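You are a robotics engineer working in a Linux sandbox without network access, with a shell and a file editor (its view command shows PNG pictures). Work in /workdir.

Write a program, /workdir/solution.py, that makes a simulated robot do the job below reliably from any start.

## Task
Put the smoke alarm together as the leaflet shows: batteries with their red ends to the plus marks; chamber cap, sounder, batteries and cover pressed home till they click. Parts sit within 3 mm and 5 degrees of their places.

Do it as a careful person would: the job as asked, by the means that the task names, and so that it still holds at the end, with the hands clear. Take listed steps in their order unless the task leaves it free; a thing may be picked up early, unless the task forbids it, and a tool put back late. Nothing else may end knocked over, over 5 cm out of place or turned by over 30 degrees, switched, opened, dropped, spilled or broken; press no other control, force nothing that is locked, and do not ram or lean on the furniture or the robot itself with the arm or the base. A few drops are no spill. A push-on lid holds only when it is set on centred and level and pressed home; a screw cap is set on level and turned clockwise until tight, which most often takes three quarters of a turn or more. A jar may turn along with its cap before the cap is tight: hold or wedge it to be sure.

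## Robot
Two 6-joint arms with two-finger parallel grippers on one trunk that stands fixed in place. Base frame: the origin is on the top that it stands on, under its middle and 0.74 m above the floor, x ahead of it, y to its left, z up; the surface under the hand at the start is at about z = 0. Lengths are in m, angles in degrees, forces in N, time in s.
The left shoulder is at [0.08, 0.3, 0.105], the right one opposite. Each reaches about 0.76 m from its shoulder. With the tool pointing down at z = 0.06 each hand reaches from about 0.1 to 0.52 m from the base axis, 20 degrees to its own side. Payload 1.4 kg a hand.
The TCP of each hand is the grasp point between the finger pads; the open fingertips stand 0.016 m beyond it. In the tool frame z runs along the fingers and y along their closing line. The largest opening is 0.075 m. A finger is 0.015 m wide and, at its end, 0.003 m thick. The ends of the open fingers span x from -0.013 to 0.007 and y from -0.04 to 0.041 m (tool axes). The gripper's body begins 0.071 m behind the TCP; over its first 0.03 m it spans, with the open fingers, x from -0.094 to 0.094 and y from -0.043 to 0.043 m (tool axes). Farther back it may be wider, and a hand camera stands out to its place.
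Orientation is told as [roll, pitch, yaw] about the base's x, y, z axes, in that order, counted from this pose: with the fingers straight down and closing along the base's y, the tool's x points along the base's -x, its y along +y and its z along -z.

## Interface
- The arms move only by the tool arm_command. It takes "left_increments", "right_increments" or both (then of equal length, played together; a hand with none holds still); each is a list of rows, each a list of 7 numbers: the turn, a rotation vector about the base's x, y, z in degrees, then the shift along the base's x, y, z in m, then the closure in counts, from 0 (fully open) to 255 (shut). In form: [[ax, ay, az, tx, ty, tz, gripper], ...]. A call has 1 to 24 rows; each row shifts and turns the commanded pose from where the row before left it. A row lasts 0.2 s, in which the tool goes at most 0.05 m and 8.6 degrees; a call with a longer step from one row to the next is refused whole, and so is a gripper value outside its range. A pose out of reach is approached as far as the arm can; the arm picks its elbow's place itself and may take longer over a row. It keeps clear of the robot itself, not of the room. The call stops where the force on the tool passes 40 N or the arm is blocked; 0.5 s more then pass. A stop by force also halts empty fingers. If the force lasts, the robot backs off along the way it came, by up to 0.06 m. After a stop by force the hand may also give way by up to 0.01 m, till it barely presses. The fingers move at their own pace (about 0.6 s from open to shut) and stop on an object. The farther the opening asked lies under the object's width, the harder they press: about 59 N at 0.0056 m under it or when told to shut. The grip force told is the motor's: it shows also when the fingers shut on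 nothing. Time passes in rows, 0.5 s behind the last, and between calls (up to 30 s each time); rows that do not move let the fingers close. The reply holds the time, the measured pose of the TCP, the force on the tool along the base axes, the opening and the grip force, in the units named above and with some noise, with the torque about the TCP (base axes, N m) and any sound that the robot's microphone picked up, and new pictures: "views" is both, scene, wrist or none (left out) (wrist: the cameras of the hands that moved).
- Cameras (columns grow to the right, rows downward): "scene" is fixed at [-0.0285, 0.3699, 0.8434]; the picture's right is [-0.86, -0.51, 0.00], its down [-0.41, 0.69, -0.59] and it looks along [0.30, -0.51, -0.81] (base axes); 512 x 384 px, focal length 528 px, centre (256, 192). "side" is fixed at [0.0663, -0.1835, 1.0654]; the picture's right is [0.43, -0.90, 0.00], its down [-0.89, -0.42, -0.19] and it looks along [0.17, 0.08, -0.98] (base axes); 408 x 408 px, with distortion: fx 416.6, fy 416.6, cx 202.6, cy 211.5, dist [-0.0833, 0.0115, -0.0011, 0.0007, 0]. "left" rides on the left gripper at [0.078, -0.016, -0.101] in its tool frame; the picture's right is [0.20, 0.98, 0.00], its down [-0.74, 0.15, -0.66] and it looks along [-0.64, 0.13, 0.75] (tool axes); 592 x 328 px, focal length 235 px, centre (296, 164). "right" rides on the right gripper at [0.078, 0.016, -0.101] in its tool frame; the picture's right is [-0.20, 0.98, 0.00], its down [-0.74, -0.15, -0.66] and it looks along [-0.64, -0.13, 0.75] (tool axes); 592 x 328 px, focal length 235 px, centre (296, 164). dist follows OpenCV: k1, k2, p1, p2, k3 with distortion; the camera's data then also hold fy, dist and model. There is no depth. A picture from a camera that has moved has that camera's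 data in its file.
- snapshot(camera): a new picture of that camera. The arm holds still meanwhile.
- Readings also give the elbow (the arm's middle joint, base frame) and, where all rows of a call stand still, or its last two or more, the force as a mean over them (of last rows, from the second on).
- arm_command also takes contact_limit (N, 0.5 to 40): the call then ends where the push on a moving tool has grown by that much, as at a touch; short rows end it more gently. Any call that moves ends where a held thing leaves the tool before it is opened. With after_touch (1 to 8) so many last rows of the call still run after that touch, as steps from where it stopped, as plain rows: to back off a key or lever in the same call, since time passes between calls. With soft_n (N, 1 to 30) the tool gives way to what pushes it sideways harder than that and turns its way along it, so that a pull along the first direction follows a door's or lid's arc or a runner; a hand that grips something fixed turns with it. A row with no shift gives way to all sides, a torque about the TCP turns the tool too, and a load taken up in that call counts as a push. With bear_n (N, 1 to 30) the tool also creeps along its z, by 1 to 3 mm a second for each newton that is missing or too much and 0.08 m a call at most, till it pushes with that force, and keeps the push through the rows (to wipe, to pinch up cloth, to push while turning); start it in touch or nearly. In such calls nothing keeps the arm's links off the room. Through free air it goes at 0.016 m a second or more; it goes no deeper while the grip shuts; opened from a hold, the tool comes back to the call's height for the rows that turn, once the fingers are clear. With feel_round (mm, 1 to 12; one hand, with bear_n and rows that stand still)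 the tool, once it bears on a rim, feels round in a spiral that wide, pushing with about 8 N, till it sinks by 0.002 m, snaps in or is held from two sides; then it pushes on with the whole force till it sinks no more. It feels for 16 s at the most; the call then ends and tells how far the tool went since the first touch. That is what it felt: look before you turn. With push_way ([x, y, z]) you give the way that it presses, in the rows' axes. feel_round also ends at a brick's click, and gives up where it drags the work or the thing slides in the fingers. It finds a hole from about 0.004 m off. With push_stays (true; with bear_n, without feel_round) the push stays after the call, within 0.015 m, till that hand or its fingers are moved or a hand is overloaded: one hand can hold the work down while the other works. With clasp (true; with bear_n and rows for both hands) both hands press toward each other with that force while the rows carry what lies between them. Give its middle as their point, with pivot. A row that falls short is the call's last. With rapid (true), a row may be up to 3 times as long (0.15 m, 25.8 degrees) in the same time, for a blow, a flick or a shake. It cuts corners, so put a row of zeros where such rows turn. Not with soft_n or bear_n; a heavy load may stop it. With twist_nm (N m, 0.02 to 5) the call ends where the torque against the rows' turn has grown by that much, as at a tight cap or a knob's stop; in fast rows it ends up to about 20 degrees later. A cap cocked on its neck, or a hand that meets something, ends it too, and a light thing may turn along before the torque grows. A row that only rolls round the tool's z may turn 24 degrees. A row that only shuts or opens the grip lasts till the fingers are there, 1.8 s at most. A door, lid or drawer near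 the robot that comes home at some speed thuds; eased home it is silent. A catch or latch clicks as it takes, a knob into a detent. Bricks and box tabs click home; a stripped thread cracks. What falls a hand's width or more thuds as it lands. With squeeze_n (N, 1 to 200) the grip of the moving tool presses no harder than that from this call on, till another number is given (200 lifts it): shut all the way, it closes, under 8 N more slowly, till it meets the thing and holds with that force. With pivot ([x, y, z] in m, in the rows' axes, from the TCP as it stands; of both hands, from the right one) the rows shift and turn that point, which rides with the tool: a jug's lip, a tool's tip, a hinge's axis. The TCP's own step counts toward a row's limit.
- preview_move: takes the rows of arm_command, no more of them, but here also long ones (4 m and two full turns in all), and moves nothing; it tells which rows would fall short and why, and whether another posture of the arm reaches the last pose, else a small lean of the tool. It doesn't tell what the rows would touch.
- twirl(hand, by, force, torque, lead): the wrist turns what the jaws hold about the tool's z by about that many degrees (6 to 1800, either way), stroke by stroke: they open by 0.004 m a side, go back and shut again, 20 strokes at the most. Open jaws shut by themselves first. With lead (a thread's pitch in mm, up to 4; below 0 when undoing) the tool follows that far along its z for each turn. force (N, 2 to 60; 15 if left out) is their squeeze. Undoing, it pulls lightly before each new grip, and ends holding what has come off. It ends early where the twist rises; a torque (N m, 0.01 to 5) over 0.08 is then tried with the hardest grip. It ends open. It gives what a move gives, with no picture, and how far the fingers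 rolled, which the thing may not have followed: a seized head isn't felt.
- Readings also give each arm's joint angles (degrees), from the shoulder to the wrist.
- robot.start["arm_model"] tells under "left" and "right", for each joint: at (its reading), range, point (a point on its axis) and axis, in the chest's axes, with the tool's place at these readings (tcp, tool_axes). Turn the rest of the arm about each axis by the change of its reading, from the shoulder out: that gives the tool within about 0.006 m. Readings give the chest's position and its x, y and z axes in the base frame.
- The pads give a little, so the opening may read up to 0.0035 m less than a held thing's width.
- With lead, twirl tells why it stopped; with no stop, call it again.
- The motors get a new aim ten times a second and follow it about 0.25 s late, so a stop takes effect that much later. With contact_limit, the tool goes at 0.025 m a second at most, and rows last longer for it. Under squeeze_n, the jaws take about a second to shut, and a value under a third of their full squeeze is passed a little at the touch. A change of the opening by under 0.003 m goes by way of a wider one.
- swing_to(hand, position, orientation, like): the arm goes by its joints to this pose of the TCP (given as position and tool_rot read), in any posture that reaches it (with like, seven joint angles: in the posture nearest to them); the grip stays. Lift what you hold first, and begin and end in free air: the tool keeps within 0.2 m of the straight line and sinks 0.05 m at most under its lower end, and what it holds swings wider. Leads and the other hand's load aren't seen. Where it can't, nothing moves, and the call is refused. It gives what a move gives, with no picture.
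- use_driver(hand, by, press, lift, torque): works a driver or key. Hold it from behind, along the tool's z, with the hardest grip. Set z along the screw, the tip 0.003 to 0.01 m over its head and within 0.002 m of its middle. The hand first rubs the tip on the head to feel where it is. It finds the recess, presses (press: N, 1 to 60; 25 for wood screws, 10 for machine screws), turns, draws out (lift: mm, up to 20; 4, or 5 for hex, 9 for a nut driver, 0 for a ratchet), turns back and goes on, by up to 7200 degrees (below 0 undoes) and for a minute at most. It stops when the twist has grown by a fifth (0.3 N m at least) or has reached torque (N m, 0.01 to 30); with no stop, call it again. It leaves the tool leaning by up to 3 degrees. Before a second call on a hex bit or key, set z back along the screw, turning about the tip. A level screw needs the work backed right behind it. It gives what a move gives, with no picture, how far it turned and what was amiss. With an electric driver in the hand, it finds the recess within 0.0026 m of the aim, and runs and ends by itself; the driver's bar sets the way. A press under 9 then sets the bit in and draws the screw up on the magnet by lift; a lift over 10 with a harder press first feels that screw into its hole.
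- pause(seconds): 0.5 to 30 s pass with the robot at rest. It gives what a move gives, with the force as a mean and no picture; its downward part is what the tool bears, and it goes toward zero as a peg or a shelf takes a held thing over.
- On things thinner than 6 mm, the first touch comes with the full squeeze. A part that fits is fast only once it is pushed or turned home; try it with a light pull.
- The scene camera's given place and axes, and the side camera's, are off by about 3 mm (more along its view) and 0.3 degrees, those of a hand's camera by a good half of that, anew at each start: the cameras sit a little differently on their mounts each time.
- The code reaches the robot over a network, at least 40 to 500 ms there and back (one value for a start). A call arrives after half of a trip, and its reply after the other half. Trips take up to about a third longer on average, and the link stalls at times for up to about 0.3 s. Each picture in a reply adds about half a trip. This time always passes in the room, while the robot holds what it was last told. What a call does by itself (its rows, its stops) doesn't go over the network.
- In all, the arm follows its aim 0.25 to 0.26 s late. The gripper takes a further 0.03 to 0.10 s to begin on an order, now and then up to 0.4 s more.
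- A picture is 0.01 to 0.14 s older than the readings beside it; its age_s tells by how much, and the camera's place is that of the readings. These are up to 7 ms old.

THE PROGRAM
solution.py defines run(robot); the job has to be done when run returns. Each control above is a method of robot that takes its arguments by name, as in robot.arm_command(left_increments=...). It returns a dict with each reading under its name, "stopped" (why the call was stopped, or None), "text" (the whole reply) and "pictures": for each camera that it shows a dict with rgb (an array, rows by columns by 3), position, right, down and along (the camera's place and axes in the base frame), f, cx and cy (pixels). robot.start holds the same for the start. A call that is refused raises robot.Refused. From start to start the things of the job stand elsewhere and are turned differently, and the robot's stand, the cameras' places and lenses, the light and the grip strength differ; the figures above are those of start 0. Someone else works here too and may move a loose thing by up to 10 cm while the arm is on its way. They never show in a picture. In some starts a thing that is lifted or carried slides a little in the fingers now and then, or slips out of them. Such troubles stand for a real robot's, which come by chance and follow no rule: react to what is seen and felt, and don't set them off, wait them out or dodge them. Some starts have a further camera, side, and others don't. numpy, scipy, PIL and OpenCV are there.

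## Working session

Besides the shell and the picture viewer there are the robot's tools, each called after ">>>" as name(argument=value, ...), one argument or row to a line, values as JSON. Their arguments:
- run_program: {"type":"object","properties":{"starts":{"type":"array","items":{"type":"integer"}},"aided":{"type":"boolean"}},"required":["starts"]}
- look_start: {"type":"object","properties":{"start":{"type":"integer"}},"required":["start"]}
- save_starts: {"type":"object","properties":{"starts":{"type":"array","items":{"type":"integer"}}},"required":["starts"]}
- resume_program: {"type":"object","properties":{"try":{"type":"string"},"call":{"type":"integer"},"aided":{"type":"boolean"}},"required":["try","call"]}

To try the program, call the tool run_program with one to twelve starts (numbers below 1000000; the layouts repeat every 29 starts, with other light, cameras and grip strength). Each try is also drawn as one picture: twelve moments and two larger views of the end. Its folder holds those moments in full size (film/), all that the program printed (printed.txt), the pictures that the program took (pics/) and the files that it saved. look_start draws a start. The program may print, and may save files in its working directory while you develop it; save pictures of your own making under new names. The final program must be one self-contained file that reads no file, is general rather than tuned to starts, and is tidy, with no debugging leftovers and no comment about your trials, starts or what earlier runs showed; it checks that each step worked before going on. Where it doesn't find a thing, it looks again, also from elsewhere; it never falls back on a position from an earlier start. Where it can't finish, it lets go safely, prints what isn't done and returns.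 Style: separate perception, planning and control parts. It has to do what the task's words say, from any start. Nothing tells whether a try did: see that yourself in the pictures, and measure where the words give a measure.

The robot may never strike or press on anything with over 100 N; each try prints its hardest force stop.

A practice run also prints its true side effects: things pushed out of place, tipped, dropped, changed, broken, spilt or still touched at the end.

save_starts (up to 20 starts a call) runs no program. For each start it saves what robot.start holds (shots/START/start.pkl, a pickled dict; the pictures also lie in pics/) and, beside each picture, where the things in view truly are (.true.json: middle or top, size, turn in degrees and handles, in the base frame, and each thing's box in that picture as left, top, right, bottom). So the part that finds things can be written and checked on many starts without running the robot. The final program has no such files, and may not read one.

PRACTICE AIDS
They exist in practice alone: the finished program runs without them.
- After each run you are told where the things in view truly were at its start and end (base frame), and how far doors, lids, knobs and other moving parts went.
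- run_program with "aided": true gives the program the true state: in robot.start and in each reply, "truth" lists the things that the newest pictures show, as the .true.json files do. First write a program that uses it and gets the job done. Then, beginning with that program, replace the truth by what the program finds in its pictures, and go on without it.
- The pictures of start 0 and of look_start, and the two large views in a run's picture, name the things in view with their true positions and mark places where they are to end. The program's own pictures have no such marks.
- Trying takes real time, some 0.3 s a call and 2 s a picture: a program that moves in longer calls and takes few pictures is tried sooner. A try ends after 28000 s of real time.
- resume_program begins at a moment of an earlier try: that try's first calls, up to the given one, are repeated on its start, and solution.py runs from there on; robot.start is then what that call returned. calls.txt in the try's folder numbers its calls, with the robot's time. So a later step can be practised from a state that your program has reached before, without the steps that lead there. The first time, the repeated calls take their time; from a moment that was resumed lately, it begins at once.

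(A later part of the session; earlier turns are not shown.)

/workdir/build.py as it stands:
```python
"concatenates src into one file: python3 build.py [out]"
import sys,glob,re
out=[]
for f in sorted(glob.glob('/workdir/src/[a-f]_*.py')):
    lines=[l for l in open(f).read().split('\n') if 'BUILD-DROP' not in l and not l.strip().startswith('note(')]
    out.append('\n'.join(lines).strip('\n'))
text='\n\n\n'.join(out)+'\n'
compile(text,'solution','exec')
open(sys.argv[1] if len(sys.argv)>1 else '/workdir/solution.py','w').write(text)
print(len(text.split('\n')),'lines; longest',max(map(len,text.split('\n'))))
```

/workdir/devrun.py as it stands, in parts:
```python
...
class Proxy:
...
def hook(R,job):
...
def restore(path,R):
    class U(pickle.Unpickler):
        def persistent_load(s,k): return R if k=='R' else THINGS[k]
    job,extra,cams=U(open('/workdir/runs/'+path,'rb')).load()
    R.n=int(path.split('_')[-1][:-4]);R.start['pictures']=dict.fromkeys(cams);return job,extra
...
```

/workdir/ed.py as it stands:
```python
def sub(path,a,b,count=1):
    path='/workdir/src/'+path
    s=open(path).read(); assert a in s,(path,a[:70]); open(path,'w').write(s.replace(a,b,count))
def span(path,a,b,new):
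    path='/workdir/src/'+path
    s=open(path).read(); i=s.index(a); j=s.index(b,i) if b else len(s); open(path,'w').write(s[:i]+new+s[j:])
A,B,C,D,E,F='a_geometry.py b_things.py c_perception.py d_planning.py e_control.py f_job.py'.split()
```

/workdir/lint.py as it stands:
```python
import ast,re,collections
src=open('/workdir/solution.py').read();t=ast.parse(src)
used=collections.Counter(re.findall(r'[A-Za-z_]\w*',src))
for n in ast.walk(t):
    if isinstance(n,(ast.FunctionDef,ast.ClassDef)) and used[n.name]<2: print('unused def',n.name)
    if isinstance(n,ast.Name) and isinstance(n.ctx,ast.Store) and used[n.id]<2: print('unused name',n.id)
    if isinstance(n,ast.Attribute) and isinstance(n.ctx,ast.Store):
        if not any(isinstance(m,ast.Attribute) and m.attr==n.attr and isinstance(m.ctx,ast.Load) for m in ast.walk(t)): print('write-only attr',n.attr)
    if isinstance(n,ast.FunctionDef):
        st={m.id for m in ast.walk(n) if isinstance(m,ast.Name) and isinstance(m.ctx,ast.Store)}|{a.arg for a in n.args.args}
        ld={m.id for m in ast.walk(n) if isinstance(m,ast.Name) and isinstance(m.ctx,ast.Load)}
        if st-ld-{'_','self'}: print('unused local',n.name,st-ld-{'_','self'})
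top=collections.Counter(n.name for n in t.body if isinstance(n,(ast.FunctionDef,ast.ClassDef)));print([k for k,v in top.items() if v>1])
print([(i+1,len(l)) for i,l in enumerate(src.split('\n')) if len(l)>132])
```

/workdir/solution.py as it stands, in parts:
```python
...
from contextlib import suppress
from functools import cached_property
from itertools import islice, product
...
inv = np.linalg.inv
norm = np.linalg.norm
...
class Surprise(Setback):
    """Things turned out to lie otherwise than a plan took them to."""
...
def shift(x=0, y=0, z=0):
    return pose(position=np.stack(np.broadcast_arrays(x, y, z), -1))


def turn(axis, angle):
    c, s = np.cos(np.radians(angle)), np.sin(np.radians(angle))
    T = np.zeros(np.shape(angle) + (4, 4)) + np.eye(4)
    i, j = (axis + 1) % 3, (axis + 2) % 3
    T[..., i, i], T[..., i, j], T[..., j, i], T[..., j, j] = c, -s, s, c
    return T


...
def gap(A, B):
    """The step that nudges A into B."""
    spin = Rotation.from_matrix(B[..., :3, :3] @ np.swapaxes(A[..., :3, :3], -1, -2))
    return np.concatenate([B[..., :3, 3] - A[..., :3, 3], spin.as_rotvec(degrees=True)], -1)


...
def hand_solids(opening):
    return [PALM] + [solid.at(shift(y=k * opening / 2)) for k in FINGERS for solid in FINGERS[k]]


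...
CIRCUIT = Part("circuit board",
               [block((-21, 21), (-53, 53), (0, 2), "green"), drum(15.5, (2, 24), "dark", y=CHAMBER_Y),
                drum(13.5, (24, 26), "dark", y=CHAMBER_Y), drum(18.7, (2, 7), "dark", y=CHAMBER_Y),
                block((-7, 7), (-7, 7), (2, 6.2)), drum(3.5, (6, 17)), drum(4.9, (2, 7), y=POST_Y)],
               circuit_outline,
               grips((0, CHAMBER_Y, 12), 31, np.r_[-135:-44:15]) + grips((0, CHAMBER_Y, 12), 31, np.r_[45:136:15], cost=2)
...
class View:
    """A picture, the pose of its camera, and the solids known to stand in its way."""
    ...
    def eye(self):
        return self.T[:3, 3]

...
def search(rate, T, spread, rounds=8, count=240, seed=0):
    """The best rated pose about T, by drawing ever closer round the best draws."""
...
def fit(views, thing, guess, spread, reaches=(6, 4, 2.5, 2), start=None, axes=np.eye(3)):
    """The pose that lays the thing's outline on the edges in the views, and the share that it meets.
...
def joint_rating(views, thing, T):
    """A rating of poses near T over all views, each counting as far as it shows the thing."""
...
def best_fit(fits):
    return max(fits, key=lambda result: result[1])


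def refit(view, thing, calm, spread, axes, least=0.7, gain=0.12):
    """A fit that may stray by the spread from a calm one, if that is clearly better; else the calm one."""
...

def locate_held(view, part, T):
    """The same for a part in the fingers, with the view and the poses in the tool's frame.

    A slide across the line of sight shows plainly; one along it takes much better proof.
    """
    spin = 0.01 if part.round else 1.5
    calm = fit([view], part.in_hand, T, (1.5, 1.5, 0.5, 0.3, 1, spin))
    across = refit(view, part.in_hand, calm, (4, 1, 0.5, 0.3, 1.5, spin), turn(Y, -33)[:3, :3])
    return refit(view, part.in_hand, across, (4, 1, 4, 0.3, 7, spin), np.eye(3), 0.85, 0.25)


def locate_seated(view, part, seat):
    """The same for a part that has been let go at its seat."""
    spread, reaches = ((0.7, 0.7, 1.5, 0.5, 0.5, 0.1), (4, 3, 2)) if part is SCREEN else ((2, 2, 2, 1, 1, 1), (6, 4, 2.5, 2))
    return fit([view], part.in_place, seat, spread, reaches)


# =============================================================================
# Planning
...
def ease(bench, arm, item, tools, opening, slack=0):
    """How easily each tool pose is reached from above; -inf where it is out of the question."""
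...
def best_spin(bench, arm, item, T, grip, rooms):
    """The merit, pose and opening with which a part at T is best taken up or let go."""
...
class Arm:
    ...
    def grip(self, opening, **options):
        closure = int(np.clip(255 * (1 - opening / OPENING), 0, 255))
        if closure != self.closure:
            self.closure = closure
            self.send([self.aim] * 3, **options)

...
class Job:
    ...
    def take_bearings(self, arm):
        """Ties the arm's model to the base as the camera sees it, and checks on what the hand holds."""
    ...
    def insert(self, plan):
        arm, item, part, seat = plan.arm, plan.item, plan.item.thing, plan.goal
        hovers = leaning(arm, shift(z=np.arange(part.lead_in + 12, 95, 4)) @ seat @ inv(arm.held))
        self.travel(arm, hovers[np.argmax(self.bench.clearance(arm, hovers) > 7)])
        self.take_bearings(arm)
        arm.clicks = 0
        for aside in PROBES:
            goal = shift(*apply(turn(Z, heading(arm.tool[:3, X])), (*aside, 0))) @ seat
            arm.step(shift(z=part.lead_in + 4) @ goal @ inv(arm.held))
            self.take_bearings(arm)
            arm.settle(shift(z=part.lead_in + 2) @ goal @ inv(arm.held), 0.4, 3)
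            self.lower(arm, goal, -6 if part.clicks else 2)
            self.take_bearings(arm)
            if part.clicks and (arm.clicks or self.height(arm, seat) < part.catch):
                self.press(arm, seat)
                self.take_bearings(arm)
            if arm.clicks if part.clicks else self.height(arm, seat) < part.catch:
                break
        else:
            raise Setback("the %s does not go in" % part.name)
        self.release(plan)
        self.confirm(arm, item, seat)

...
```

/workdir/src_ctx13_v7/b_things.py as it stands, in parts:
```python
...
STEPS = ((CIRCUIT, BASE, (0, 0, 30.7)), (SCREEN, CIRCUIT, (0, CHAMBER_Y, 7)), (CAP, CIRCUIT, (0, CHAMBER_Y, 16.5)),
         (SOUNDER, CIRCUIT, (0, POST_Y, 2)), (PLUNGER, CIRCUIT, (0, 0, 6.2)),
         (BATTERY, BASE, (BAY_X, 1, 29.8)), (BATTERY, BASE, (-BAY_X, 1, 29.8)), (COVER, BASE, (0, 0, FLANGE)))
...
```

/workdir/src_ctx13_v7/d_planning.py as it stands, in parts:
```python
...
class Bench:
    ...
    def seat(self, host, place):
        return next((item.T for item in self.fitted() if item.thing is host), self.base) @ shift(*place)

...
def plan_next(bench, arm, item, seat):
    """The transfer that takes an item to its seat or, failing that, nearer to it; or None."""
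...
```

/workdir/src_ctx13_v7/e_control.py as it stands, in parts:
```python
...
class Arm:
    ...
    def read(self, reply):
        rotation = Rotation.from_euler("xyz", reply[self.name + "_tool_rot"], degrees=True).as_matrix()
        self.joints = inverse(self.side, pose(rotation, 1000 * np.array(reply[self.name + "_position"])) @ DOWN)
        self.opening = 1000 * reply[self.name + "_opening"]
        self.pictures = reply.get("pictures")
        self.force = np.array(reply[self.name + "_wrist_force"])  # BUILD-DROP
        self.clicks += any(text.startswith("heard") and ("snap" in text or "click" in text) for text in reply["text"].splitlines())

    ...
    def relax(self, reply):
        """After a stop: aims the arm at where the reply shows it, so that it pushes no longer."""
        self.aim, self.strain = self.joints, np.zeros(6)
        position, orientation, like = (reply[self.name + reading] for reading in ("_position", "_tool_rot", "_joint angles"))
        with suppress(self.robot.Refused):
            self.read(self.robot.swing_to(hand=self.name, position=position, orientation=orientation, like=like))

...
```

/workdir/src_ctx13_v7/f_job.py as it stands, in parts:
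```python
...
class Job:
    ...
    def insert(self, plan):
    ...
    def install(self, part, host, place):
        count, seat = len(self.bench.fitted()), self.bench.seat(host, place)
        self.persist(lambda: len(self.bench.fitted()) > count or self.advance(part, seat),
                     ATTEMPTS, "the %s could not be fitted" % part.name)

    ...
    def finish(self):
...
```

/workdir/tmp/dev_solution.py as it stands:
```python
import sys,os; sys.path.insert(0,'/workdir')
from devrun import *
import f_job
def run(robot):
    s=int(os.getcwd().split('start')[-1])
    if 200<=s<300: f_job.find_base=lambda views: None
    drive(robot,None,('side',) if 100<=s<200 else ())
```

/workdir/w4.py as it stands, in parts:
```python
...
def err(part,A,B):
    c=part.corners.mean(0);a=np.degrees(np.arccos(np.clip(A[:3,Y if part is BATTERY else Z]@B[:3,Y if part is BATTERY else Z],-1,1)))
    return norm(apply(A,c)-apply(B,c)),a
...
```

```bash
cd /workdir && sed -n 157,300p src/d_planning.py
```

```text
def withdrawn(arm, joints, radii, height):
    """The joint angles with the hand brought between two radii and its underside up to the height, or None."""
    T = arm.tool_at(joints)
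    way = (apply(T, -np.array(TCP_OFFSET)) - shoulder(arm.side)) * (1, 1, 0)
    T = shift(*way * (np.clip(norm(way), *radii) / norm(way) - 1)) @ T
    for _ in range(2):
        T = shift(z=max(0, height - underside(arm, joints))) @ T
        joints = leaning(arm, T)
        if joint_room(joints) < 1:
            return None
    return joints


def drifts(bench, arm):
    """Steps aside that go with a rise, best first: none, unless that leads along the robot's body."""
    steps = np.vstack([(0, 0, 18)] + [ring_points(radius, 18, 8) for radius in (9, 20, 36)])
    paths = leaning(arm, pose(position=steps[:, None] * np.linspace(0, 1, 6)[:, None]) @ arm.tool)
    gaps = bench.clearance(arm, np.nan_to_num(paths))
    merit = np.minimum(np.nan_to_num(arm.body_room(paths)), 14).mean(1) - 0.04 * norm(steps[:, :2], axis=1)
    merit += np.minimum(gaps.min(1) - min(gaps[0, 0] - 1, 6), 0)
    return steps[np.argsort(-merit)[:5]] * (1, 1, 0)


def headroom(bench, arm, joints, margin, drift=(0, 0, 0)):
    """Waypoints from a posture upward, as far as it takes for the hand to be well clear."""
    rises = np.arange(0, 127, 6)
    column = leaning(arm, shift(*np.outer(drift[:2], np.minimum(rises / 18, 1)), rises) @ arm.tool_at(joints))
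    column[0] = joints
    column = column[np.cumprod(np.r_[1, joint_room(column[1:]) > 1]) > 0]
    gaps = bench.clearance(arm, column)
    column, gaps = (array[np.cumprod(gaps > min(gaps[0] - 3, 3)) > 0] for array in (column, gaps))
    merit = np.minimum(gaps, margin + 2) + np.minimum(underside(arm, column) - CRUISE, 0)
    return column[:np.argmax(merit > merit.max() - 1) + 1]


def crossings(bench, arm, ends, margin):
    """Sets of joint waypoints between two postures that lead over anything loose, the most direct first."""
    gaps, heights, known = bench.clearance(arm, ends), underside(arm, ends), {}

    def free(a, b):
        key = (a.tobytes(), b.tobytes())
        if key not in known:
            path = between(a, b)
            away = np.abs(path[:, None] - ends).max(-1)
            known[key] = ((underside(arm, path) >= np.minimum(CRUISE - 2, (heights - 2 + away).min(-1))).all()
                          and (bench.clearance(arm, path) >= np.minimum(margin, (gaps - 2 + 0.3 * away).min(-1))).all())
        return known[key]

    def way_out(joints, radii, height):
        via = withdrawn(arm, joints, radii, height)
        for corner in (joints, withdrawn(arm, joints, (0, 999), height), withdrawn(arm, joints, radii, 0)):
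            if via is not None and corner is not None and free(joints, corner) and free(corner, via):
                return [corner, via]

    options = [((least, most), height) for least in (0, 170) for most in (999, 380, 320, 260, 210, 170)
               for height in (0, 66, 80, 100, 125, 155)]
    for radii, height in sorted(options, key=lambda option: option[1] + max(0, 400 - option[0][1]) / 3 - option[0][0] / 99):
        out, back = way_out(ends[0], radii, height), way_out(ends[1], radii, height)
        if out and back:
            a, b = out[-1], back[-1]
            for corner in (a, np.r_[a[0], b[1:]], np.r_[b[0], a[1:]]):
                if free(a, corner) and free(corner, b):
                    yield out + [corner] + back[::-1]
    vias = np.random.default_rng(0).uniform((-40, -45, 60, 0, 90, -100), (110, 30, 150, 40, 90, 100), (400, 6))
    vias[:, 3] += 180 - vias[:, 1] - vias[:, 2] - 10
    vias = vias[joint_room(vias) > 3]
    vias = vias[bench.clearance(arm, vias) > margin]
    firsts, lasts = ([via for via in vias[np.argsort(norm(vias - end, axis=1))[:60]] if free(end, via)][:12] for end in ends)
    for a, b in sorted(((a, b) for a in firsts for b in lasts), key=lambda pair: norm(pair[0] - pair[1])):
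        if free(a, b):
            yield [a, b]


def plan_routes(bench, arm, goal, margin, barred):
    """Routes from where the arm is to the goal, each as legs of joint waypoints: up, across and down.

    None leads through a posture that is on the barred list by the time it is drawn.
    """
    def open_way(waypoints):
        return all(np.abs(through(waypoints) - posture).max(1).min() > 0.5 for posture in barred)

    down = headroom(bench, arm, goal, margin)[::-1]
    for drift in drifts(bench, arm):
        up = headroom(bench, arm, arm.joints, margin, drift)
        for vias in crossings(bench, arm, np.array([up[-1], down[0]]), margin):
            corners = [up[-1]] + vias + [down[0]]
            legs = [up] + [np.array(pair) for pair in zip(corners, corners[1:])] + [down]
            if open_way(np.vstack(legs)):
                yield [leg for leg in legs if np.abs(leg[0] - leg[-1]).max() > 0.05]
            if not open_way([arm.aim, *up]):
                break


def viewpoints(bench, arm, target, distances, margin):
    """Reachable joint angles from which the wrist camera sees the target clear of the fingers."""
    bearing = heading(target - shoulder(arm.side))
    grid = np.meshgrid(np.arange(-100, 101, 25), (-10, 0, 15, 30, 45), distances, (-25, 0, 25))
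    spin, pitch, distance, aside = (axis.ravel() for axis in grid)
    R = turn(Z, bearing) @ turn(Y, -pitch) @ tool_down(spin)
    sight = (arm.mount @ turn(Y, aside) @ turn(X, 14))[:, :3, Z]
    tools = pose(R[:, :3, :3], target) @ pose(position=-arm.mount[:3, 3] - distance[:, None] * sight)
    joints = arm.solve(tools)
    joints = joints[joint_room(joints) > 5]
    joints = joints[underside(arm, joints) > CRUISE]
    return joints[bench.clearance(arm, joints) > margin] if len(joints) else joints


def next_viewpoint(arm, options, target, visited):
    """The option that shows the target well and differs most from the postures visited."""
    cameras = arm.tool_at(options) @ arm.mount
    merit = -0.25 * np.abs(norm(cameras[:, :3, 3] - target, axis=1) - (190 if arm.sightings else 250))
    merit -= 0.5 * np.abs(apply(inv(cameras), target)[:, X])
    if visited:
        merit += norm((options[:, None] - visited) * (1, 1, 1, 1, 1, 0.5), axis=-1).min(1)
    else:
        merit -= 0.3 * np.abs(options[:, 5])
    return options[np.argmax(merit)]


def table_spots(bench):
    """Places all over the part of the table where loose things may lie."""
    spots = apply(bench.base, np.c_[scattered((-360, -560), (330, 560), 700), np.full(700, 8)])
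    fixtures = placed(BASE.solids, bench.base) + ROBOT_FEET + [bench.easel()]
    return spots[np.min([solid.clearance(spots) for solid in fixtures], 0) > 0]


def in_sight(bench, arm, joints, spots):
    """Which spots the wrist camera shows well from a posture."""
    tool = arm.tool_at(joints)
    local = apply(inv(tool @ arm.mount), spots)
    blockers = placed(hand_solids(OPENING), tool) + [BASE.solids[0].at(bench.base), bench.easel()] + ROBOT_FEET
    return ((np.abs(local[:, :2]) < local[:, Z:] * (1.05, 0.55)).all(1) & (norm(local, axis=1) < 450)
            & ~hidden(apply(tool, arm.mount[:3, 3]), spots, blockers, 8))


def lookout(bench, arm, spots, weights):
    """The posture from which the wrist camera shows most of the weighted spots."""
    random = np.random.default_rng()
    targets = spots[np.argsort(-weights * random.random(len(spots)) / (200 + norm(spots - shoulder(arm.side), axis=1)))]
    choices = filter(len, (viewpoints(bench, arm, target, (220, 280, 350), 18) for target in targets))
    options = [joints for choice in islice(choices, 6) for joints in random.permutation(choice)[:15]]
    if not options:
        raise Blocked("there is no place for the %s camera to look from" % arm.name)
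    return max(options, key=lambda joints: weights @ in_sight(bench, arm, joints, spots))
```

```bash
cd /workdir && sed -n 300,385p src/d_planning.py; grep -n "def joint_room" -A6 src/*.py
```

```text
    return max(options, key=lambda joints: weights @ in_sight(bench, arm, joints, spots))


def ease(bench, arm, item, tools, opening, slack=0):
    """How easily each tool pose is reached from above; -inf where it is out of the question."""
    merit = np.full(len(tools), -np.inf)
    joints = arm.solve(tools)
    for rise, lean in ((0, 0), (15, 6), (CRUISE, 30)):
        chosen = np.flatnonzero(merit > -np.inf if rise else joint_room(joints) > 3 - slack)
        if len(chosen):
            above = leaning(arm, shift(z=rise) @ tools[chosen], lean)
            gaps = bench.clearance(arm, np.nan_to_num(above), opening, NO_LOAD, item)
            rating = (np.minimum(gaps, 7) + np.minimum(joint_room(joints[chosen]), 12) / 3 - 0.015 * np.abs(joints[chosen, 5])
                      + np.minimum(guard_room(np.nan_to_num(above), opening) - 16, 0))
            rating[(gaps < 1.5 - slack) | (joint_room(above) <= 3 - slack)] = -np.inf
            merit[chosen] = np.minimum(merit[chosen], rating) if rise else rating
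    return merit


def best_spin(bench, arm, item, T, grip, rooms):
    """The merit, pose and opening with which a part at T is best taken up or let go."""
    best = (-np.inf, T, 0)
    for room in rooms:
        opening, poses = min(grip.span + room, OPENING), T @ item.thing.spins
        merits = ease(bench, arm, item, poses @ grip.T, opening) - (rooms[0] - room) / 3
        for failed in item.failures:
            merits -= 12 * np.exp(-(norm(arm.solve(poses @ grip.T) - failed, axis=1) / 15) ** 2)
        k = np.argmax(np.nan_to_num(merits, nan=-np.inf))
        best = max(best, (merits[k], poses[k], opening), key=lambda choice: choice[0])
        if best[0] > 7:
            break
    return best


class Transfer:
    """A way for an arm to take an item from where it lies to a goal: its seat, or another place on the table."""

    def __init__(self, arm, item, grip, start, opening, merit, goal=None):
        self.arm, self.item, self.grip, self.start, self.opening = arm, item, grip, start, opening
        self.merit, self.goal, self.final = merit, goal, False


def plan_picks(bench, arm, item, T, rank):
    """The ways to take up an item that lies at T with grips up to a rank, best first."""
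    picks = []
    for grip in item.thing.grips:
        if grip.rank <= rank:
            merit, start, opening = best_spin(bench, arm, item, T, grip, (24, 16, 10))
            picks += [Transfer(arm, item, grip, start, opening, merit - grip.cost)] * bool(merit > -np.inf)
    return sorted(picks, key=lambda pick: -pick.merit)


def still_possible(bench, plan):
    """Whether a planned pick can be made where the item has turned out to lie."""
    return ease(bench, plan.arm, plan.item, (plan.item.T @ plan.grip.T)[None], plan.opening, slack=2)[0] > -np.inf


def plan_transfer(bench, picks, goal):
    """The best of the picks that also lets the item be put at the goal, or None."""
    best = None
    for pick in picks:
        if best is None or pick.merit + 11 > best.merit:
            merit, T, _ = best_spin(bench, pick.arm, pick.item, goal, pick.grip.closed, (7,))
            if merit > -np.inf and (best is None or pick.merit + merit > best.merit):
                best = Transfer(pick.arm, pick.item, pick.grip, pick.start, pick.opening, pick.merit + merit, T)
    return best


def free_spots(bench, arm, item, origin):
    """Places on the table near the base with room for an item, those best in the arm's reach and nearest the origin first."""
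    x, y = (axis.ravel() for axis in np.meshgrid(np.arange(-280, 141, 35), np.arange(-420, 421, 35)))
    spots = apply(bench.base, np.c_[x, y, np.full(len(x), 3)])
    room = np.min([solid.clearance(spots) for solid in bench.solids(item) + ROBOT_FEET + [bench.easel()]], 0) - item.thing.radius
    cost = (np.abs(norm((spots - shoulder(arm.side))[:, :2], axis=1) - 300) + 0.4 * norm(spots - origin[:3, 3], axis=1)
            - 2 * np.minimum(room, 40))
    return [spot[:2] for spot, free in zip(spots[np.argsort(cost)], room[np.argsort(cost)]) if free > 15]


def resting_places(bench, plan):
    """Poses in which a held part can be put down, the handiest first."""
    places = [plan.start] + [standing(*spot, yaw) for spot in free_spots(bench, plan.arm, plan.item, plan.start)[:5]
                             for yaw in ([0] if plan.item.thing.round else (0, 90, 180, 270))]
    choices = [best_spin(bench, plan.arm, plan.item, T, plan.grip.closed, (7,)) for T in places]
    return [T for merit, T, _ in sorted(choices, key=lambda choice: -min(choice[0], 9)) if merit > -np.inf]


src/a_geometry.py:200:def joint_room(joints, which=slice(6)):
src/a_geometry.py-201-    """The least angle that is left to a joint's limit or to the stretched elbow."""
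src/a_geometry.py-202-    room = np.minimum(joints - JOINT_LOW - (0, 0, 28, 0, 0, 0), JOINT_HIGH - joints)
src/a_geometry.py-203-    return np.nan_to_num(room[..., which].min(-1), nan=-99.0)
src/a_geometry.py-204-
src/a_geometry.py-205-
src/a_geometry.py-206-def jacobian(side, joints):
```

```bash
cd /workdir && python3 - <<'E'
from ed import *
span(C,'def locate_held(','def locate_seated(','''def locate_held(view, part, T):
    """The same for a part in the fingers, with the view and the poses in the tool's frame.

    A slide across the line of sight shows plainly; one along it takes much better proof.
    The circuit board hangs by one end and may also have swung a long way.
    """
    spin = 0.01 if part.round else 1.5
    calm = fit([view], part.in_hand, T, (1.5, 1.5, 0.5, 0.3, 1, spin))
    across = refit(view, part.in_hand, calm, (4, 1, 0.5, 0.3, 1.5, spin), turn(Y, -33)[:3, :3])
    best = refit(view, part.in_hand, across, (4, 1, 4, 0.3, 7, spin), np.eye(3), 0.85, 0.25)
    if part is CIRCUIT and best[1] < 0.68:
        spread = (7, 5, 7, 3, 10, 7)
        starts = [search(joint_rating([view], part, T), T, spread, seed=seed)[0] for seed in range(3)]
        best = best_fit([best] + [fit([view], part, T, spread, (8, 5, 3, 2, 2), start) for start in starts])
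    return best


''')
sub(D,'def plan_transfer(','''def still_fits(bench, plan):
    """Whether a held part can be taken to its goal as it has turned out to sit in the fingers."""
    hold = inv(plan.arm.held)
    return (norm(gap(plan.grip.closed.T, hold)[3:]) < 8
            or ease(bench, plan.arm, plan.item, (plan.goal @ hold)[None], plan.grip.width + 7, slack=2)[0] > -np.inf)


def plan_transfer(''')
sub(D,'''    choices = [best_spin(bench, plan.arm, plan.item, T, plan.grip.closed, (7,)) for T in places]
''','''    hold = copy(plan.grip.closed)
    hold.T = inv(plan.arm.held)
    choices = [best_spin(bench, plan.arm, plan.item, T, hold, (7,)) for T in places]
''')
sub(A,'from functools','from copy import copy\nfrom functools')
sub(F,'''        self.take_bearings(arm)
        arm.clicks = 0
''','''        self.take_bearings(arm)
        if not still_fits(self.bench, plan):
            raise Surprise("the %s has swung in the fingers" % part.name)
        arm.clicks = 0
''')
E
cat > w5.py <<'E'
from w4 import *
rng=np.random.default_rng(0);a=[]
for r in [r for r in H if r['name']=='circuit board'][int(sys.argv[1])::2]:
    part=CIRCUIT;v=View(r['pic'],r['mount'],hand_solids(r['opening']));tip=np.array([0,0,10.])
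    G=shift(*tip+rng.normal(size=3)*(2,0,3))@turn(Y,rng.uniform(8,22)*rng.choice([-1,1]))@turn(Z,rng.normal()*5)@shift(*-tip)@r['T']
    T,s=locate_held(v,part,G);a.append((r['share'],s,*err(part,T,r['T'])))
a=np.array(a);ok=(a[:,2]<2)&(a[:,3]<3);acc=a[:,1]>.65
print(len(a),'accepted',acc.sum(),'right',(acc&ok).sum());print(a[~(acc&ok)])
E
(python3 w5.py 0 > tmp/o0.txt & python3 w5.py 1 > tmp/o1.txt; wait); cat tmp/o0.txt tmp/o1.txt; python3 build.py tmp/built_v8.py; cp tmp/dev_solution.py solution.py
```

```text
50 accepted 42 right 41
[[ 0.82  0.45  3.35 14.3 ]
 [ 0.84  0.8   2.21  0.6 ]
 [ 0.82  0.43  3.74 16.03]
 [ 0.82  0.43  3.03 14.16]
 [ 0.83  0.39  5.19 18.98]
 [ 0.85  0.55  3.89 14.46]
 [ 0.82  0.42  2.41 10.39]
 [ 0.83  0.53  2.75  6.4 ]
 [ 0.83  0.25  6.73 34.66]]
50 accepted 39 right 39
[[ 0.83  0.49  3.36 14.47]
 [ 0.82  0.42  3.44 14.32]
 [ 0.84  0.27 10.7  32.68]
 [ 0.85  0.35  7.87 27.49]
 [ 0.78  0.46  3.2  14.18]
 [ 0.8   0.43  2.99 12.48]
 [ 0.9   0.64  1.48  5.3 ]
 [ 0.86  0.56  3.55 14.12]
 [ 0.82  0.47  2.44 11.17]
 [ 0.79  0.49  2.81  6.61]
 [ 0.82  0.24 12.55 31.57]]
2087 lines; longest 131
```

>>> run_program(
  starts=[494],
  aided=true,
)

```text
start 494: the program ran to its end; ended at 598 s after 401 calls; force stops 0; side effects: none; picture: runs/067_start494/film.png
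truly, at the start (base frame, m): circuit board middle [0.107, 0.13, 0.013], turned -162.0 degrees; insect screen middle [0.387, 0.087, 0.005], turned 6.0 degrees; red test plunger middle [0.335, 0.31, 0.022], turned -160.0 degrees; chamber cap middle [0.291, 0.112, 0.006], turned -147.0 degrees; sounder middle [0.081, -0.018, 0.008], turned 119.0 degrees; blue battery middle [0.438, -0.081, 0.007], turned -172.0 degrees; blue battery middle [0.135, -0.186, 0.007], turned 51.0 degrees; alarm cover middle [0.494, -0.33, 0.027], turned -163.0 degrees; battery rest middle [0.265, -0.275, 0.006], turned -90.0 degrees; leaflet middle [0.617, -0.011, 0.133], turned -90.0 degrees
truly, at the end (base frame, m): circuit board middle [0.321, -0.091, 0.043], turned -90.0 degrees; red test plunger middle [0.32, -0.091, 0.058], turned 150.0 degrees; chamber cap middle [0.321, -0.123, 0.053], turned -87.0 degrees; sounder middle [0.321, -0.059, 0.04], turned -166.0 degrees; blue battery middle [0.364, -0.09, 0.037], turned -90.0 degrees; blue battery middle [0.276, -0.09, 0.037], turned -91.0 degrees; alarm cover middle [0.32, -0.09, 0.049], turned 38.0 degrees; battery rest middle [0.265, -0.275, 0.006], turned -90.0 degrees
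Setback: the battery lies otherwise than thought.
Setback: the cover slipped out of the fingers.
```

```bash
cd /workdir && python3 build.py; sed -n '/===== circuit/,/===== insect/p' runs/067_start494/dev.txt | cut -c1-220; sed -n '/===== cover/,$p' runs/067_start494/dev.txt | cut -c1-220
```

```text
2087 lines; longest 131
===== circuit board
17 t=33 cpu=12 PLAN right circuit board final from [-212.  221.    0.] to [ 0.  0. 31.] merit 15.1 open 55 tips [  0. -32.  12.] cost 2.0
21 stock hover board:2/0(t0.8,d4) screen:2(t0.7,d10) cap:2(t0.8,d6) sounder:2(t0.8,d5) plunger:3(t0.2,d16) battery:8/0(t0.7,d6) battery:1/-1(t0.8,d4) cover:4(t0.9,d8) rest:3(t0.8,d14) leaflet:?
21 look circuit board [-1.14  0.97  3.44  0.6   0.6  -0.92] 0.91 
23 look circuit board [ 0.28 -0.79  0.26  0.03  0.32 -0.07] 0.85 
25 look circuit board [ 1.05 -0.24 -0.02  0.15 -0.03 -0.24] 0.88 
29  hold [-0.12 -0.19 -0.71 -0.04  0.17 -0.44] 0.79 at [-25.38  15.95  25.7 ] open 29.8 true [-211.2  219.    27. ] yaw -162.0 tilt 0 span [14. 40.]
32  hold [-0.61  0.1   0.58 -0.   -0.37 -0.14] 0.77 at [-25.99  16.05  26.28] open 29.8 true [-2.4  4.8 61. ] yaw -90.0 tilt 0 span [49. 74.]
32  bearings [-0.63  2.42  0.1   0.25 -0.26  0.25]
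34  hold [-0.12 -0.13  0.25 -0.06 -0.08 -0.01] 0.80 at [-26.11  15.93  26.53] open 29.8 true [ 1.5 -1.2 57. ] yaw -90.0 tilt 0 span [44. 69.]
34  bearings [ 0.05  0.03 -0.09  0.03 -0.1  -0.06]
38    lower [-0.89 -1.58  6.61 -0.03  0.32 -0.35] F [-1.1 -1.1 -0.7]
39    lower [-0.29  0.7   5.43  0.17  0.08 -0.15] F [0. 0. 1.]
40    lower [ 0.28  0.1   3.4   0.26  0.03 -0.25] F [0.1 0.6 1.4]
41    lower [-0.13  0.04  0.41  0.26  0.03 -0.25] F [0.  0.7 0.6]
42  hold [ 0.04  0.07 -0.04 -0.15  0.07  0.11] 0.79 at [-26.06  15.99  26.48] open 29.8 true [ 1.5 -1.2 44. ] yaw -90.0 tilt 0 span [31. 57.]
42  bearings [ 0.9  -0.16 -0.01 -0.06  0.07 -0.04]
42    seated [ 0.67 -0.15  0.31  0.22  0.26 -0.4 ] F [-0.2  1.   1.4]
45  bearings [-0.59  0.56 -0.39 -0.07 -0.28  0.04]
45 look circuit board [ 0.63  0.29 -1.06  0.21 -0.13 -0.27] 0.81 true [ 0.5 -1.2 43. ] yaw -90.0 tilt 0 span [30. 56.]
checkpoint 45
===== insect screen
===== cover
341 t=512 cpu=46 PLAN right cover final from [ 157. -247.   -0.] to [ 0. -0. 22.] merit 20.8 open 75 tips [ 0.  0. 42.] cost 0.0
346 stock hover cover:3(t0.9,d4) rest:1(t0.9,d5) leaflet:1
346 look cover [-2.58  1.47  6.43 -0.88 -0.8   0.  ] 0.92 
348 look cover [ 0.94  1.73 -0.22 -0.23 -0.11 -0.  ] 0.86 
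350 look cover [-1.17  0.16  0.08 -0.08  0.09 -0.  ] 0.79 
356  hold [-1.18 -0.27 -0.4  -0.15 -0.22 -0.  ] 0.82 at [ 2.61 -0.42 57.53] open 52.9 true [ 172.2 -240.2   43. ] yaw -163.0 tilt 0 span [15. 70.]
   ! 358 arm_command stopped in row 9 (right hand): the held thing left the tool; the commanded pose is now the measured one ['stopped in row 9 (right hand): the held thing left the tool; the commanded pose is now the me
359 Setback: the cover slipped out of the fingers 
363 t=542 cpu=48 PLAN right cover final from [ 175. -240.   -0.] to [ 0. -0. 22.] merit 19.9 open 75 tips [ 0.  0. 42.] cost 0.0
366 stock hover cover:4(t0.8,d4) rest:1(t0.9,d5) leaflet:1
366 look cover [ 1.66  4.14  6.26 -0.92 -0.71 -0.  ] 0.88 
367 look cover [ 0.12 -0.   -0.02 -0.07 -0.19  0.  ] 0.88 
369 look cover [-0.64  1.57  0.07 -0.24  0.09 -0.  ] 0.80 
375  hold [-0.35 -0.53 -0.08  0.11 -0.2   0.  ] 0.82 at [ 2.47 -0.78 57.61] open 52.9 true [ 175.2 -236.2   45. ] yaw -158.0 tilt 0 span [18. 73.]
379  hold [ 0.02  0.03 -0.03 -0.02  0.05 -0.  ] 0.81 at [ 2.49 -0.75 57.58] open 52.9 true [ -0.5  -1.2 114. ] yaw 38.0 tilt 2 span [ 83. 144.]
379  bearings None
381  hold [-0.01  0.   -0.06 -0.    0.05  0.  ] 0.84 at [ 2.49 -0.75 57.53] open 52.9 true [-0.5 -0.2 63. ] yaw 37.0 tilt 1 span [34. 91.]
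381  bearings [-1.15 -0.27  0.72  0.16  0.1  -0.05]
385    lower [ 0.59  0.98 10.01  0.13 -0.09  0.23] F [2.9 2.5 0.3]
386    lower [-0.91 -0.45  6.82 -0.02  0.07  0.13] F [ 1.5  2.1 -0.1]
387    lower [-0.32  0.3   3.63  0.03 -0.12  0.23] F [0.  0.  1.3]
388    lower [ 0.21  0.16  3.04 -0.09 -0.05  0.13] F [-0.2  0.3  1.6]
   ! 389 arm_command None ['heard: snap']
389    lower [-0.34  0.82  1.83  0.11  0.    0.13] F [-0.4  1.1  3. ]
390    lower [ 0.27  0.24  1.74  0.04 -0.12  0.03] F [-1.1  0.1  5. ]
391    lower [-0.35  0.94  1.63  0.13 -0.09  0.13] F [-1.6 -0.5  6. ]
392  hold [-0.08  0.02  0.03 -0.   -0.15 -0.  ] 0.83 at [ 2.41 -0.74 57.55] open 52.9 true [ 0.5 -0.2 49. ] yaw 38.0 tilt 0 span [22. 77.]
392  bearings [ 0.22  0.17  0.38 -0.12 -0.01  0.22]
393    press 6 [-0.34  0.8   1.49  0.1   0.13  0.25] F [-2.5 -2.3  6.5]
395  hold [-0.04  0.01  0.   -0.03 -0.02 -0.  ] 0.83 at [ 2.37 -0.73 57.55] open 52.9 true [ 0.5 -0.2 49. ] yaw 38.0 tilt 0 span [22. 77.]
395  bearings [ 0.15 -0.26 -0.36  0.18 -0.02  0.14]
395    seated [-0.16  0.31  2.03  0.22  0.02  0.39] F [-2.1 -1.8 -0.1]
398  bearings [-0.83 -0.32 -0.34  0.21 -0.11  0.11]
398 look cover [-0.33 -0.27  1.98  0.36 -0.28 -0.  ] 0.97 true [ 0.5 -0.2 49. ] yaw 38.0 tilt 0 span [22. 77.]
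DONE
TRUE board[ 2. -1. 43.] y-90 t0 z[30. 56.]; plunger[ 1. -1. 58.] y150 t0 z[36. 79.]; cap[  1. -33.  53.] y-87 t0 z[47. 59.]; sounder[ 2. 31. 40.] y-166 t0 z[32. 48.]; battery[45. -0. 37.] y-90 t58 z[27. 47.]; battery[-43
END calls 401 t 597.5 cpu 51.581830483
```

```bash
cd /workdir && ls runs/067_start494/*.pkl | head -20; cat > solution.py <<'E'
import sys,os; sys.path.insert(0,'/workdir')
from devrun import *
def run(robot):
    R=Proxy(robot);job,k=restore('067_start494/state_17.pkl',R);hook(R,job)
    b=job.bench;arm=job.main;item=b.items[0];seat=b.seat(*STEPS[0][1:])
    plan=job.plan=plan_next(b,arm,item,seat)
    s=R.pause(seconds=.5);arm.read(s);arm.closure=255;arm.relax(s)
    arm.hold(item,inv(plan.grip.T));item.T=None
    try: job.insert(plan);job.plan=None
    except Setback as e: print('setback',e);job.install(*STEPS[0])
    print('fitted',item.fitted);job.finish()
E
```

```text
runs/067_start494/log.pkl
runs/067_start494/state_118.pkl
runs/067_start494/state_150.pkl
runs/067_start494/state_17.pkl
runs/067_start494/state_223.pkl
runs/067_start494/state_269.pkl
runs/067_start494/state_341.pkl
runs/067_start494/state_45.pkl
runs/067_start494/state_78.pkl
```

>>> resume_program(
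  try="063_start494",
  call=31,
  aided=true,
)

```text
start 494: the program ran to its end; ended at 87 s after 19 calls; force stops 0; side effects: none; picture: runs/068_start494/film.png
truly, at the start (base frame, m): circuit board middle [0.107, 0.13, 0.013], turned -162.0 degrees; insect screen middle [0.387, 0.087, 0.005], turned 6.0 degrees; red test plunger middle [0.335, 0.31, 0.022], turned -160.0 degrees; chamber cap middle [0.291, 0.112, 0.006], turned -147.0 degrees; sounder middle [0.081, -0.018, 0.008], turned 119.0 degrees; blue battery middle [0.438, -0.081, 0.007], turned -172.0 degrees; blue battery middle [0.135, -0.186, 0.007], turned 51.0 degrees; alarm cover middle [0.494, -0.33, 0.027], turned -163.0 degrees; battery rest middle [0.265, -0.275, 0.006], turned -90.0 degrees; leaflet middle [0.617, -0.011, 0.133], turned -90.0 degrees
truly, at the end (base frame, m): circuit board middle [0.32, -0.09, 0.043], turned -89.0 degrees; insect screen middle [0.387, 0.087, 0.005], turned 6.0 degrees; red test plunger middle [0.335, 0.31, 0.022], turned -160.0 degrees; chamber cap middle [0.291, 0.112, 0.006], turned -147.0 degrees; sounder middle [0.081, -0.018, 0.008], turned 119.0 degrees; blue battery middle [0.438, -0.081, 0.007], turned -172.0 degrees; blue battery middle [0.135, -0.186, 0.007], turned 51.0 degrees; alarm cover middle [0.494, -0.33, 0.027], turned -163.0 degrees; battery rest middle [0.265, -0.275, 0.006], turned -90.0 degrees
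fitted True
```

```bash
cd /workdir && cp solution.py tmp/swing_test.py; python3 build.py; cut -c1-200 runs/068_start494/dev.txt
```

```text
2087 lines; longest 131
22  hold [ 6.82  2.28  9.76  1.61 15.52 -6.22] 0.80 at [-17.89  18.28  37.76] open 29.5 true [-4.4  4.8 55. ] yaw -82.0 tilt 16 span [27. 82.]
22  bearings [-0.37  2.25  0.28  0.16 -0.24  0.25]
24  hold [-0.06  0.01  0.03 -0.13  0.22 -0.24] 0.82 at [-17.94  18.29  37.79] open 29.5 true [-0.5 -0.2 53. ] yaw -89.0 tilt 3 span [39. 67.]
24  bearings [ 0.17 -0.83  0.27 -0.32  0.18 -0.1 ]
28    lower [-0.03  0.68  7.34  0.01  0.26 -0.25] F [1.2 0.1 1.5]
29    lower [-0.46 -0.77  4.39 -0.13  0.24 -0.08] F [ 1.3  1.  -0.3]
30    lower [-1.18  0.2   1.44 -0.06  0.18  0.12] F [1.3 0.5 3.6]
31  hold [ 0.    0.05 -0.28 -0.24 -0.09 -0.11] 0.77 at [-17.94  18.34  37.51] open 29.5 true [ 0.5 -0.2 44. ] yaw -90.0 tilt 2 span [30. 58.]
31  bearings [ 0.74 -0.61  0.32 -0.01 -0.01 -0.29]
31    seated [-0.34 -0.46  2.03  0.13  0.27 -0.01] F [ 0.6 -0.1  3.9]
34  bearings [-0.66 -0.26 -0.54  0.13 -0.12 -0.04]
34 look circuit board [ 0.11  0.32 -0.17  0.33  0.14  0.64] 0.80 true [ 0.5 -0.2 43. ] yaw -89.0 tilt 0 span [30. 56.]
```

```bash
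cd /workdir && sed 's/^def run(robot):/import f_job\nONCE=[False]\nf_job.still_fits=lambda b,p: ONCE.pop() if ONCE else True\ndef run(robot):/' tmp/swing_test.py > solution.py
```

```text
(no output)
```

>>> resume_program(
  try="063_start494",
  call=31,
  aided=true,
)

```text
start 494: the program ran to its end; ended at 130 s after 49 calls; force stops 0; side effects: none; picture: runs/069_start494/film.png
truly, at the start (base frame, m): circuit board middle [0.107, 0.13, 0.013], turned -162.0 degrees; insect screen middle [0.387, 0.087, 0.005], turned 6.0 degrees; red test plunger middle [0.335, 0.31, 0.022], turned -160.0 degrees; chamber cap middle [0.291, 0.112, 0.006], turned -147.0 degrees; sounder middle [0.081, -0.018, 0.008], turned 119.0 degrees; blue battery middle [0.438, -0.081, 0.007], turned -172.0 degrees; blue battery middle [0.135, -0.186, 0.007], turned 51.0 degrees; alarm cover middle [0.494, -0.33, 0.027], turned -163.0 degrees; battery rest middle [0.265, -0.275, 0.006], turned -90.0 degrees; leaflet middle [0.617, -0.011, 0.133], turned -90.0 degrees
truly, at the end (base frame, m): circuit board middle [0.32, -0.091, 0.043], turned -90.0 degrees; insect screen middle [0.387, 0.087, 0.005], turned 6.0 degrees; red test plunger middle [0.335, 0.31, 0.022], turned -160.0 degrees; chamber cap middle [0.291, 0.112, 0.006], turned -147.0 degrees; sounder middle [0.081, -0.018, 0.008], turned 119.0 degrees; blue battery middle [0.438, -0.081, 0.007], turned -172.0 degrees; blue battery middle [0.135, -0.186, 0.007], turned 51.0 degrees; alarm cover middle [0.494, -0.33, 0.027], turned -163.0 degrees; battery rest middle [0.265, -0.275, 0.006], turned -90.0 degrees
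setback the circuit board has swung in the fingers
fitted True
```

```bash
cd /workdir && python3 build.py && python3 lint.py; cmp solution.py tmp/built_v8.py && echo v8; cut -c1-200 runs/069_start494/dev.txt
```

```text
2087 lines; longest 131
unused local fingers_outline {'eye'}
unused local leaflet_outline {'eye'}
unused def run
[]
[]
v8
22  hold [ 6.7   2.47  9.89  1.09 15.45 -6.44] 0.82 at [-18.01  18.47  37.89] open 29.5 true [-5.4  4.8 55. ] yaw -82.0 tilt 16 span [27. 82.]
22  bearings [-0.66  2.25  0.44  0.17 -0.23  0.25]
26  hold [ 0.37 -0.05 -0.56 -0.24  0.13 -0.23] 0.76 at [-17.64  18.42  37.34] open 29.5 true [-171.5  173.8   24. ] yaw -90.0 tilt 1 span [10. 38.]
27    lower [ 0.29 -0.04 12.03 -0.14  0.1   0.15] F [ 0.1 -0.3  1.7]
28    lower [-0.72 -0.38  8.53 -0.    0.11  0.18] F [0.1 0.3 0.8]
29    lower [0.56 0.27 6.69 0.21 0.07 0.11] F [ 0.6 -0.1  0.7]
30    lower [-0.54  0.9   4.45 -0.01  0.11  0.28] F [-1.1 -3.6 -0.2]
31    lower [0.78 2.64 3.95 0.29 0.01 0.01] F [0.7 1.6 2.6]
32    lower [0.62 2.43 3.75 0.29 0.01 0.11] F [0.6 2.3 5.8]
34 t=85 cpu=3 PLAN right circuit board final from [-175.  175.    0.] to [ 0.  0. 31.] merit 19.4 open 55 tips [  0. -32.  12.] cost 2.0
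38 stock hover board:4/0(t0.9,d4) screen:5(t0.8,d7) cap:6(t0.8,d6) sounder:2(t0.8,d11) plunger:3(t0.5,d16) battery:8/0(t0.7,d6) battery:1/-1(t0.8,d4) cover:4(t0.9,d8) rest:3(t0.8,d14) leaflet:?
38 look circuit board [-1.09 -1.59  3.43  0.37  0.59  0.75] 0.85 
40 look circuit board [ 1.63 -0.71 -0.26  0.08  0.09 -0.4 ] 0.84 
42 look circuit board [ 0.51 -0.38 -0.08  0.14 -0.02 -0.23] 0.83 
48  hold [ 0.41 -0.19 -1.94 -0.47  0.11 -0.26] 0.67 at [-26.5    7.98  28.07] open 28.7 true [-170.5  177.8   30. ] yaw -90.0 tilt 0 span [17. 43.]
51  hold [-0.55 -0.05  0.75  0.06 -0.1  -0.1 ] 0.74 at [-27.05   7.93  28.82] open 28.7 true [-1.5  1.8 58. ] yaw -90.0 tilt 1 span [45. 71.]
51  bearings [-0.18  0.31 -0.08 -0.16  0.11  0.08]
53  hold [-0.22 -0.05  0.34 -0.03 -0.15  0.03] 0.74 at [-27.28   7.88  29.16] open 28.7 true [-0.5 -0.2 54. ] yaw -90.0 tilt 1 span [41. 67.]
53  bearings [-0.14 -0.02 -0.33  0.08  0.06 -0.03]
57    lower [ 0.69 -0.26  7.66  0.05  0.14  0.04] F [ 0.  -0.3  1.3]
58    lower [-0.73  0.62  5.69  0.12  0.02  0.14] F [2.8 1.1 0.4]
59    lower [-0.37 -0.03  3.23  0.34  0.07 -0.06] F [-0.3  0.3  1.2]
60    lower [-0.97  0.59  0.7   0.1   0.34  0.24] F [0.6 0.1 1.2]
61  hold [-0.22  0.09 -0.05 -0.07 -0.39 -0.16] 0.72 at [-27.49   7.98  29.11] open 28.7 true [ 0.5 -1.2 44. ] yaw -90.0 tilt 0 span [31. 57.]
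61  bearings [ 1.22 -1.11  0.52  0.01 -0.08 -0.32]
61    seated [ 0.4  -0.28  1.28  0.51  0.22  0.08] F [-0.9 -0.6  1.2]
64  bearings [-0.2   0.89 -0.78 -0.08 -0.17  0.13]
64 look circuit board [ 0.28  0.15 -0.46  0.2   0.02 -0.15] 0.75 true [ 0.5 -1.2 43. ] yaw -90.0 tilt 0 span [30. 56.]
```

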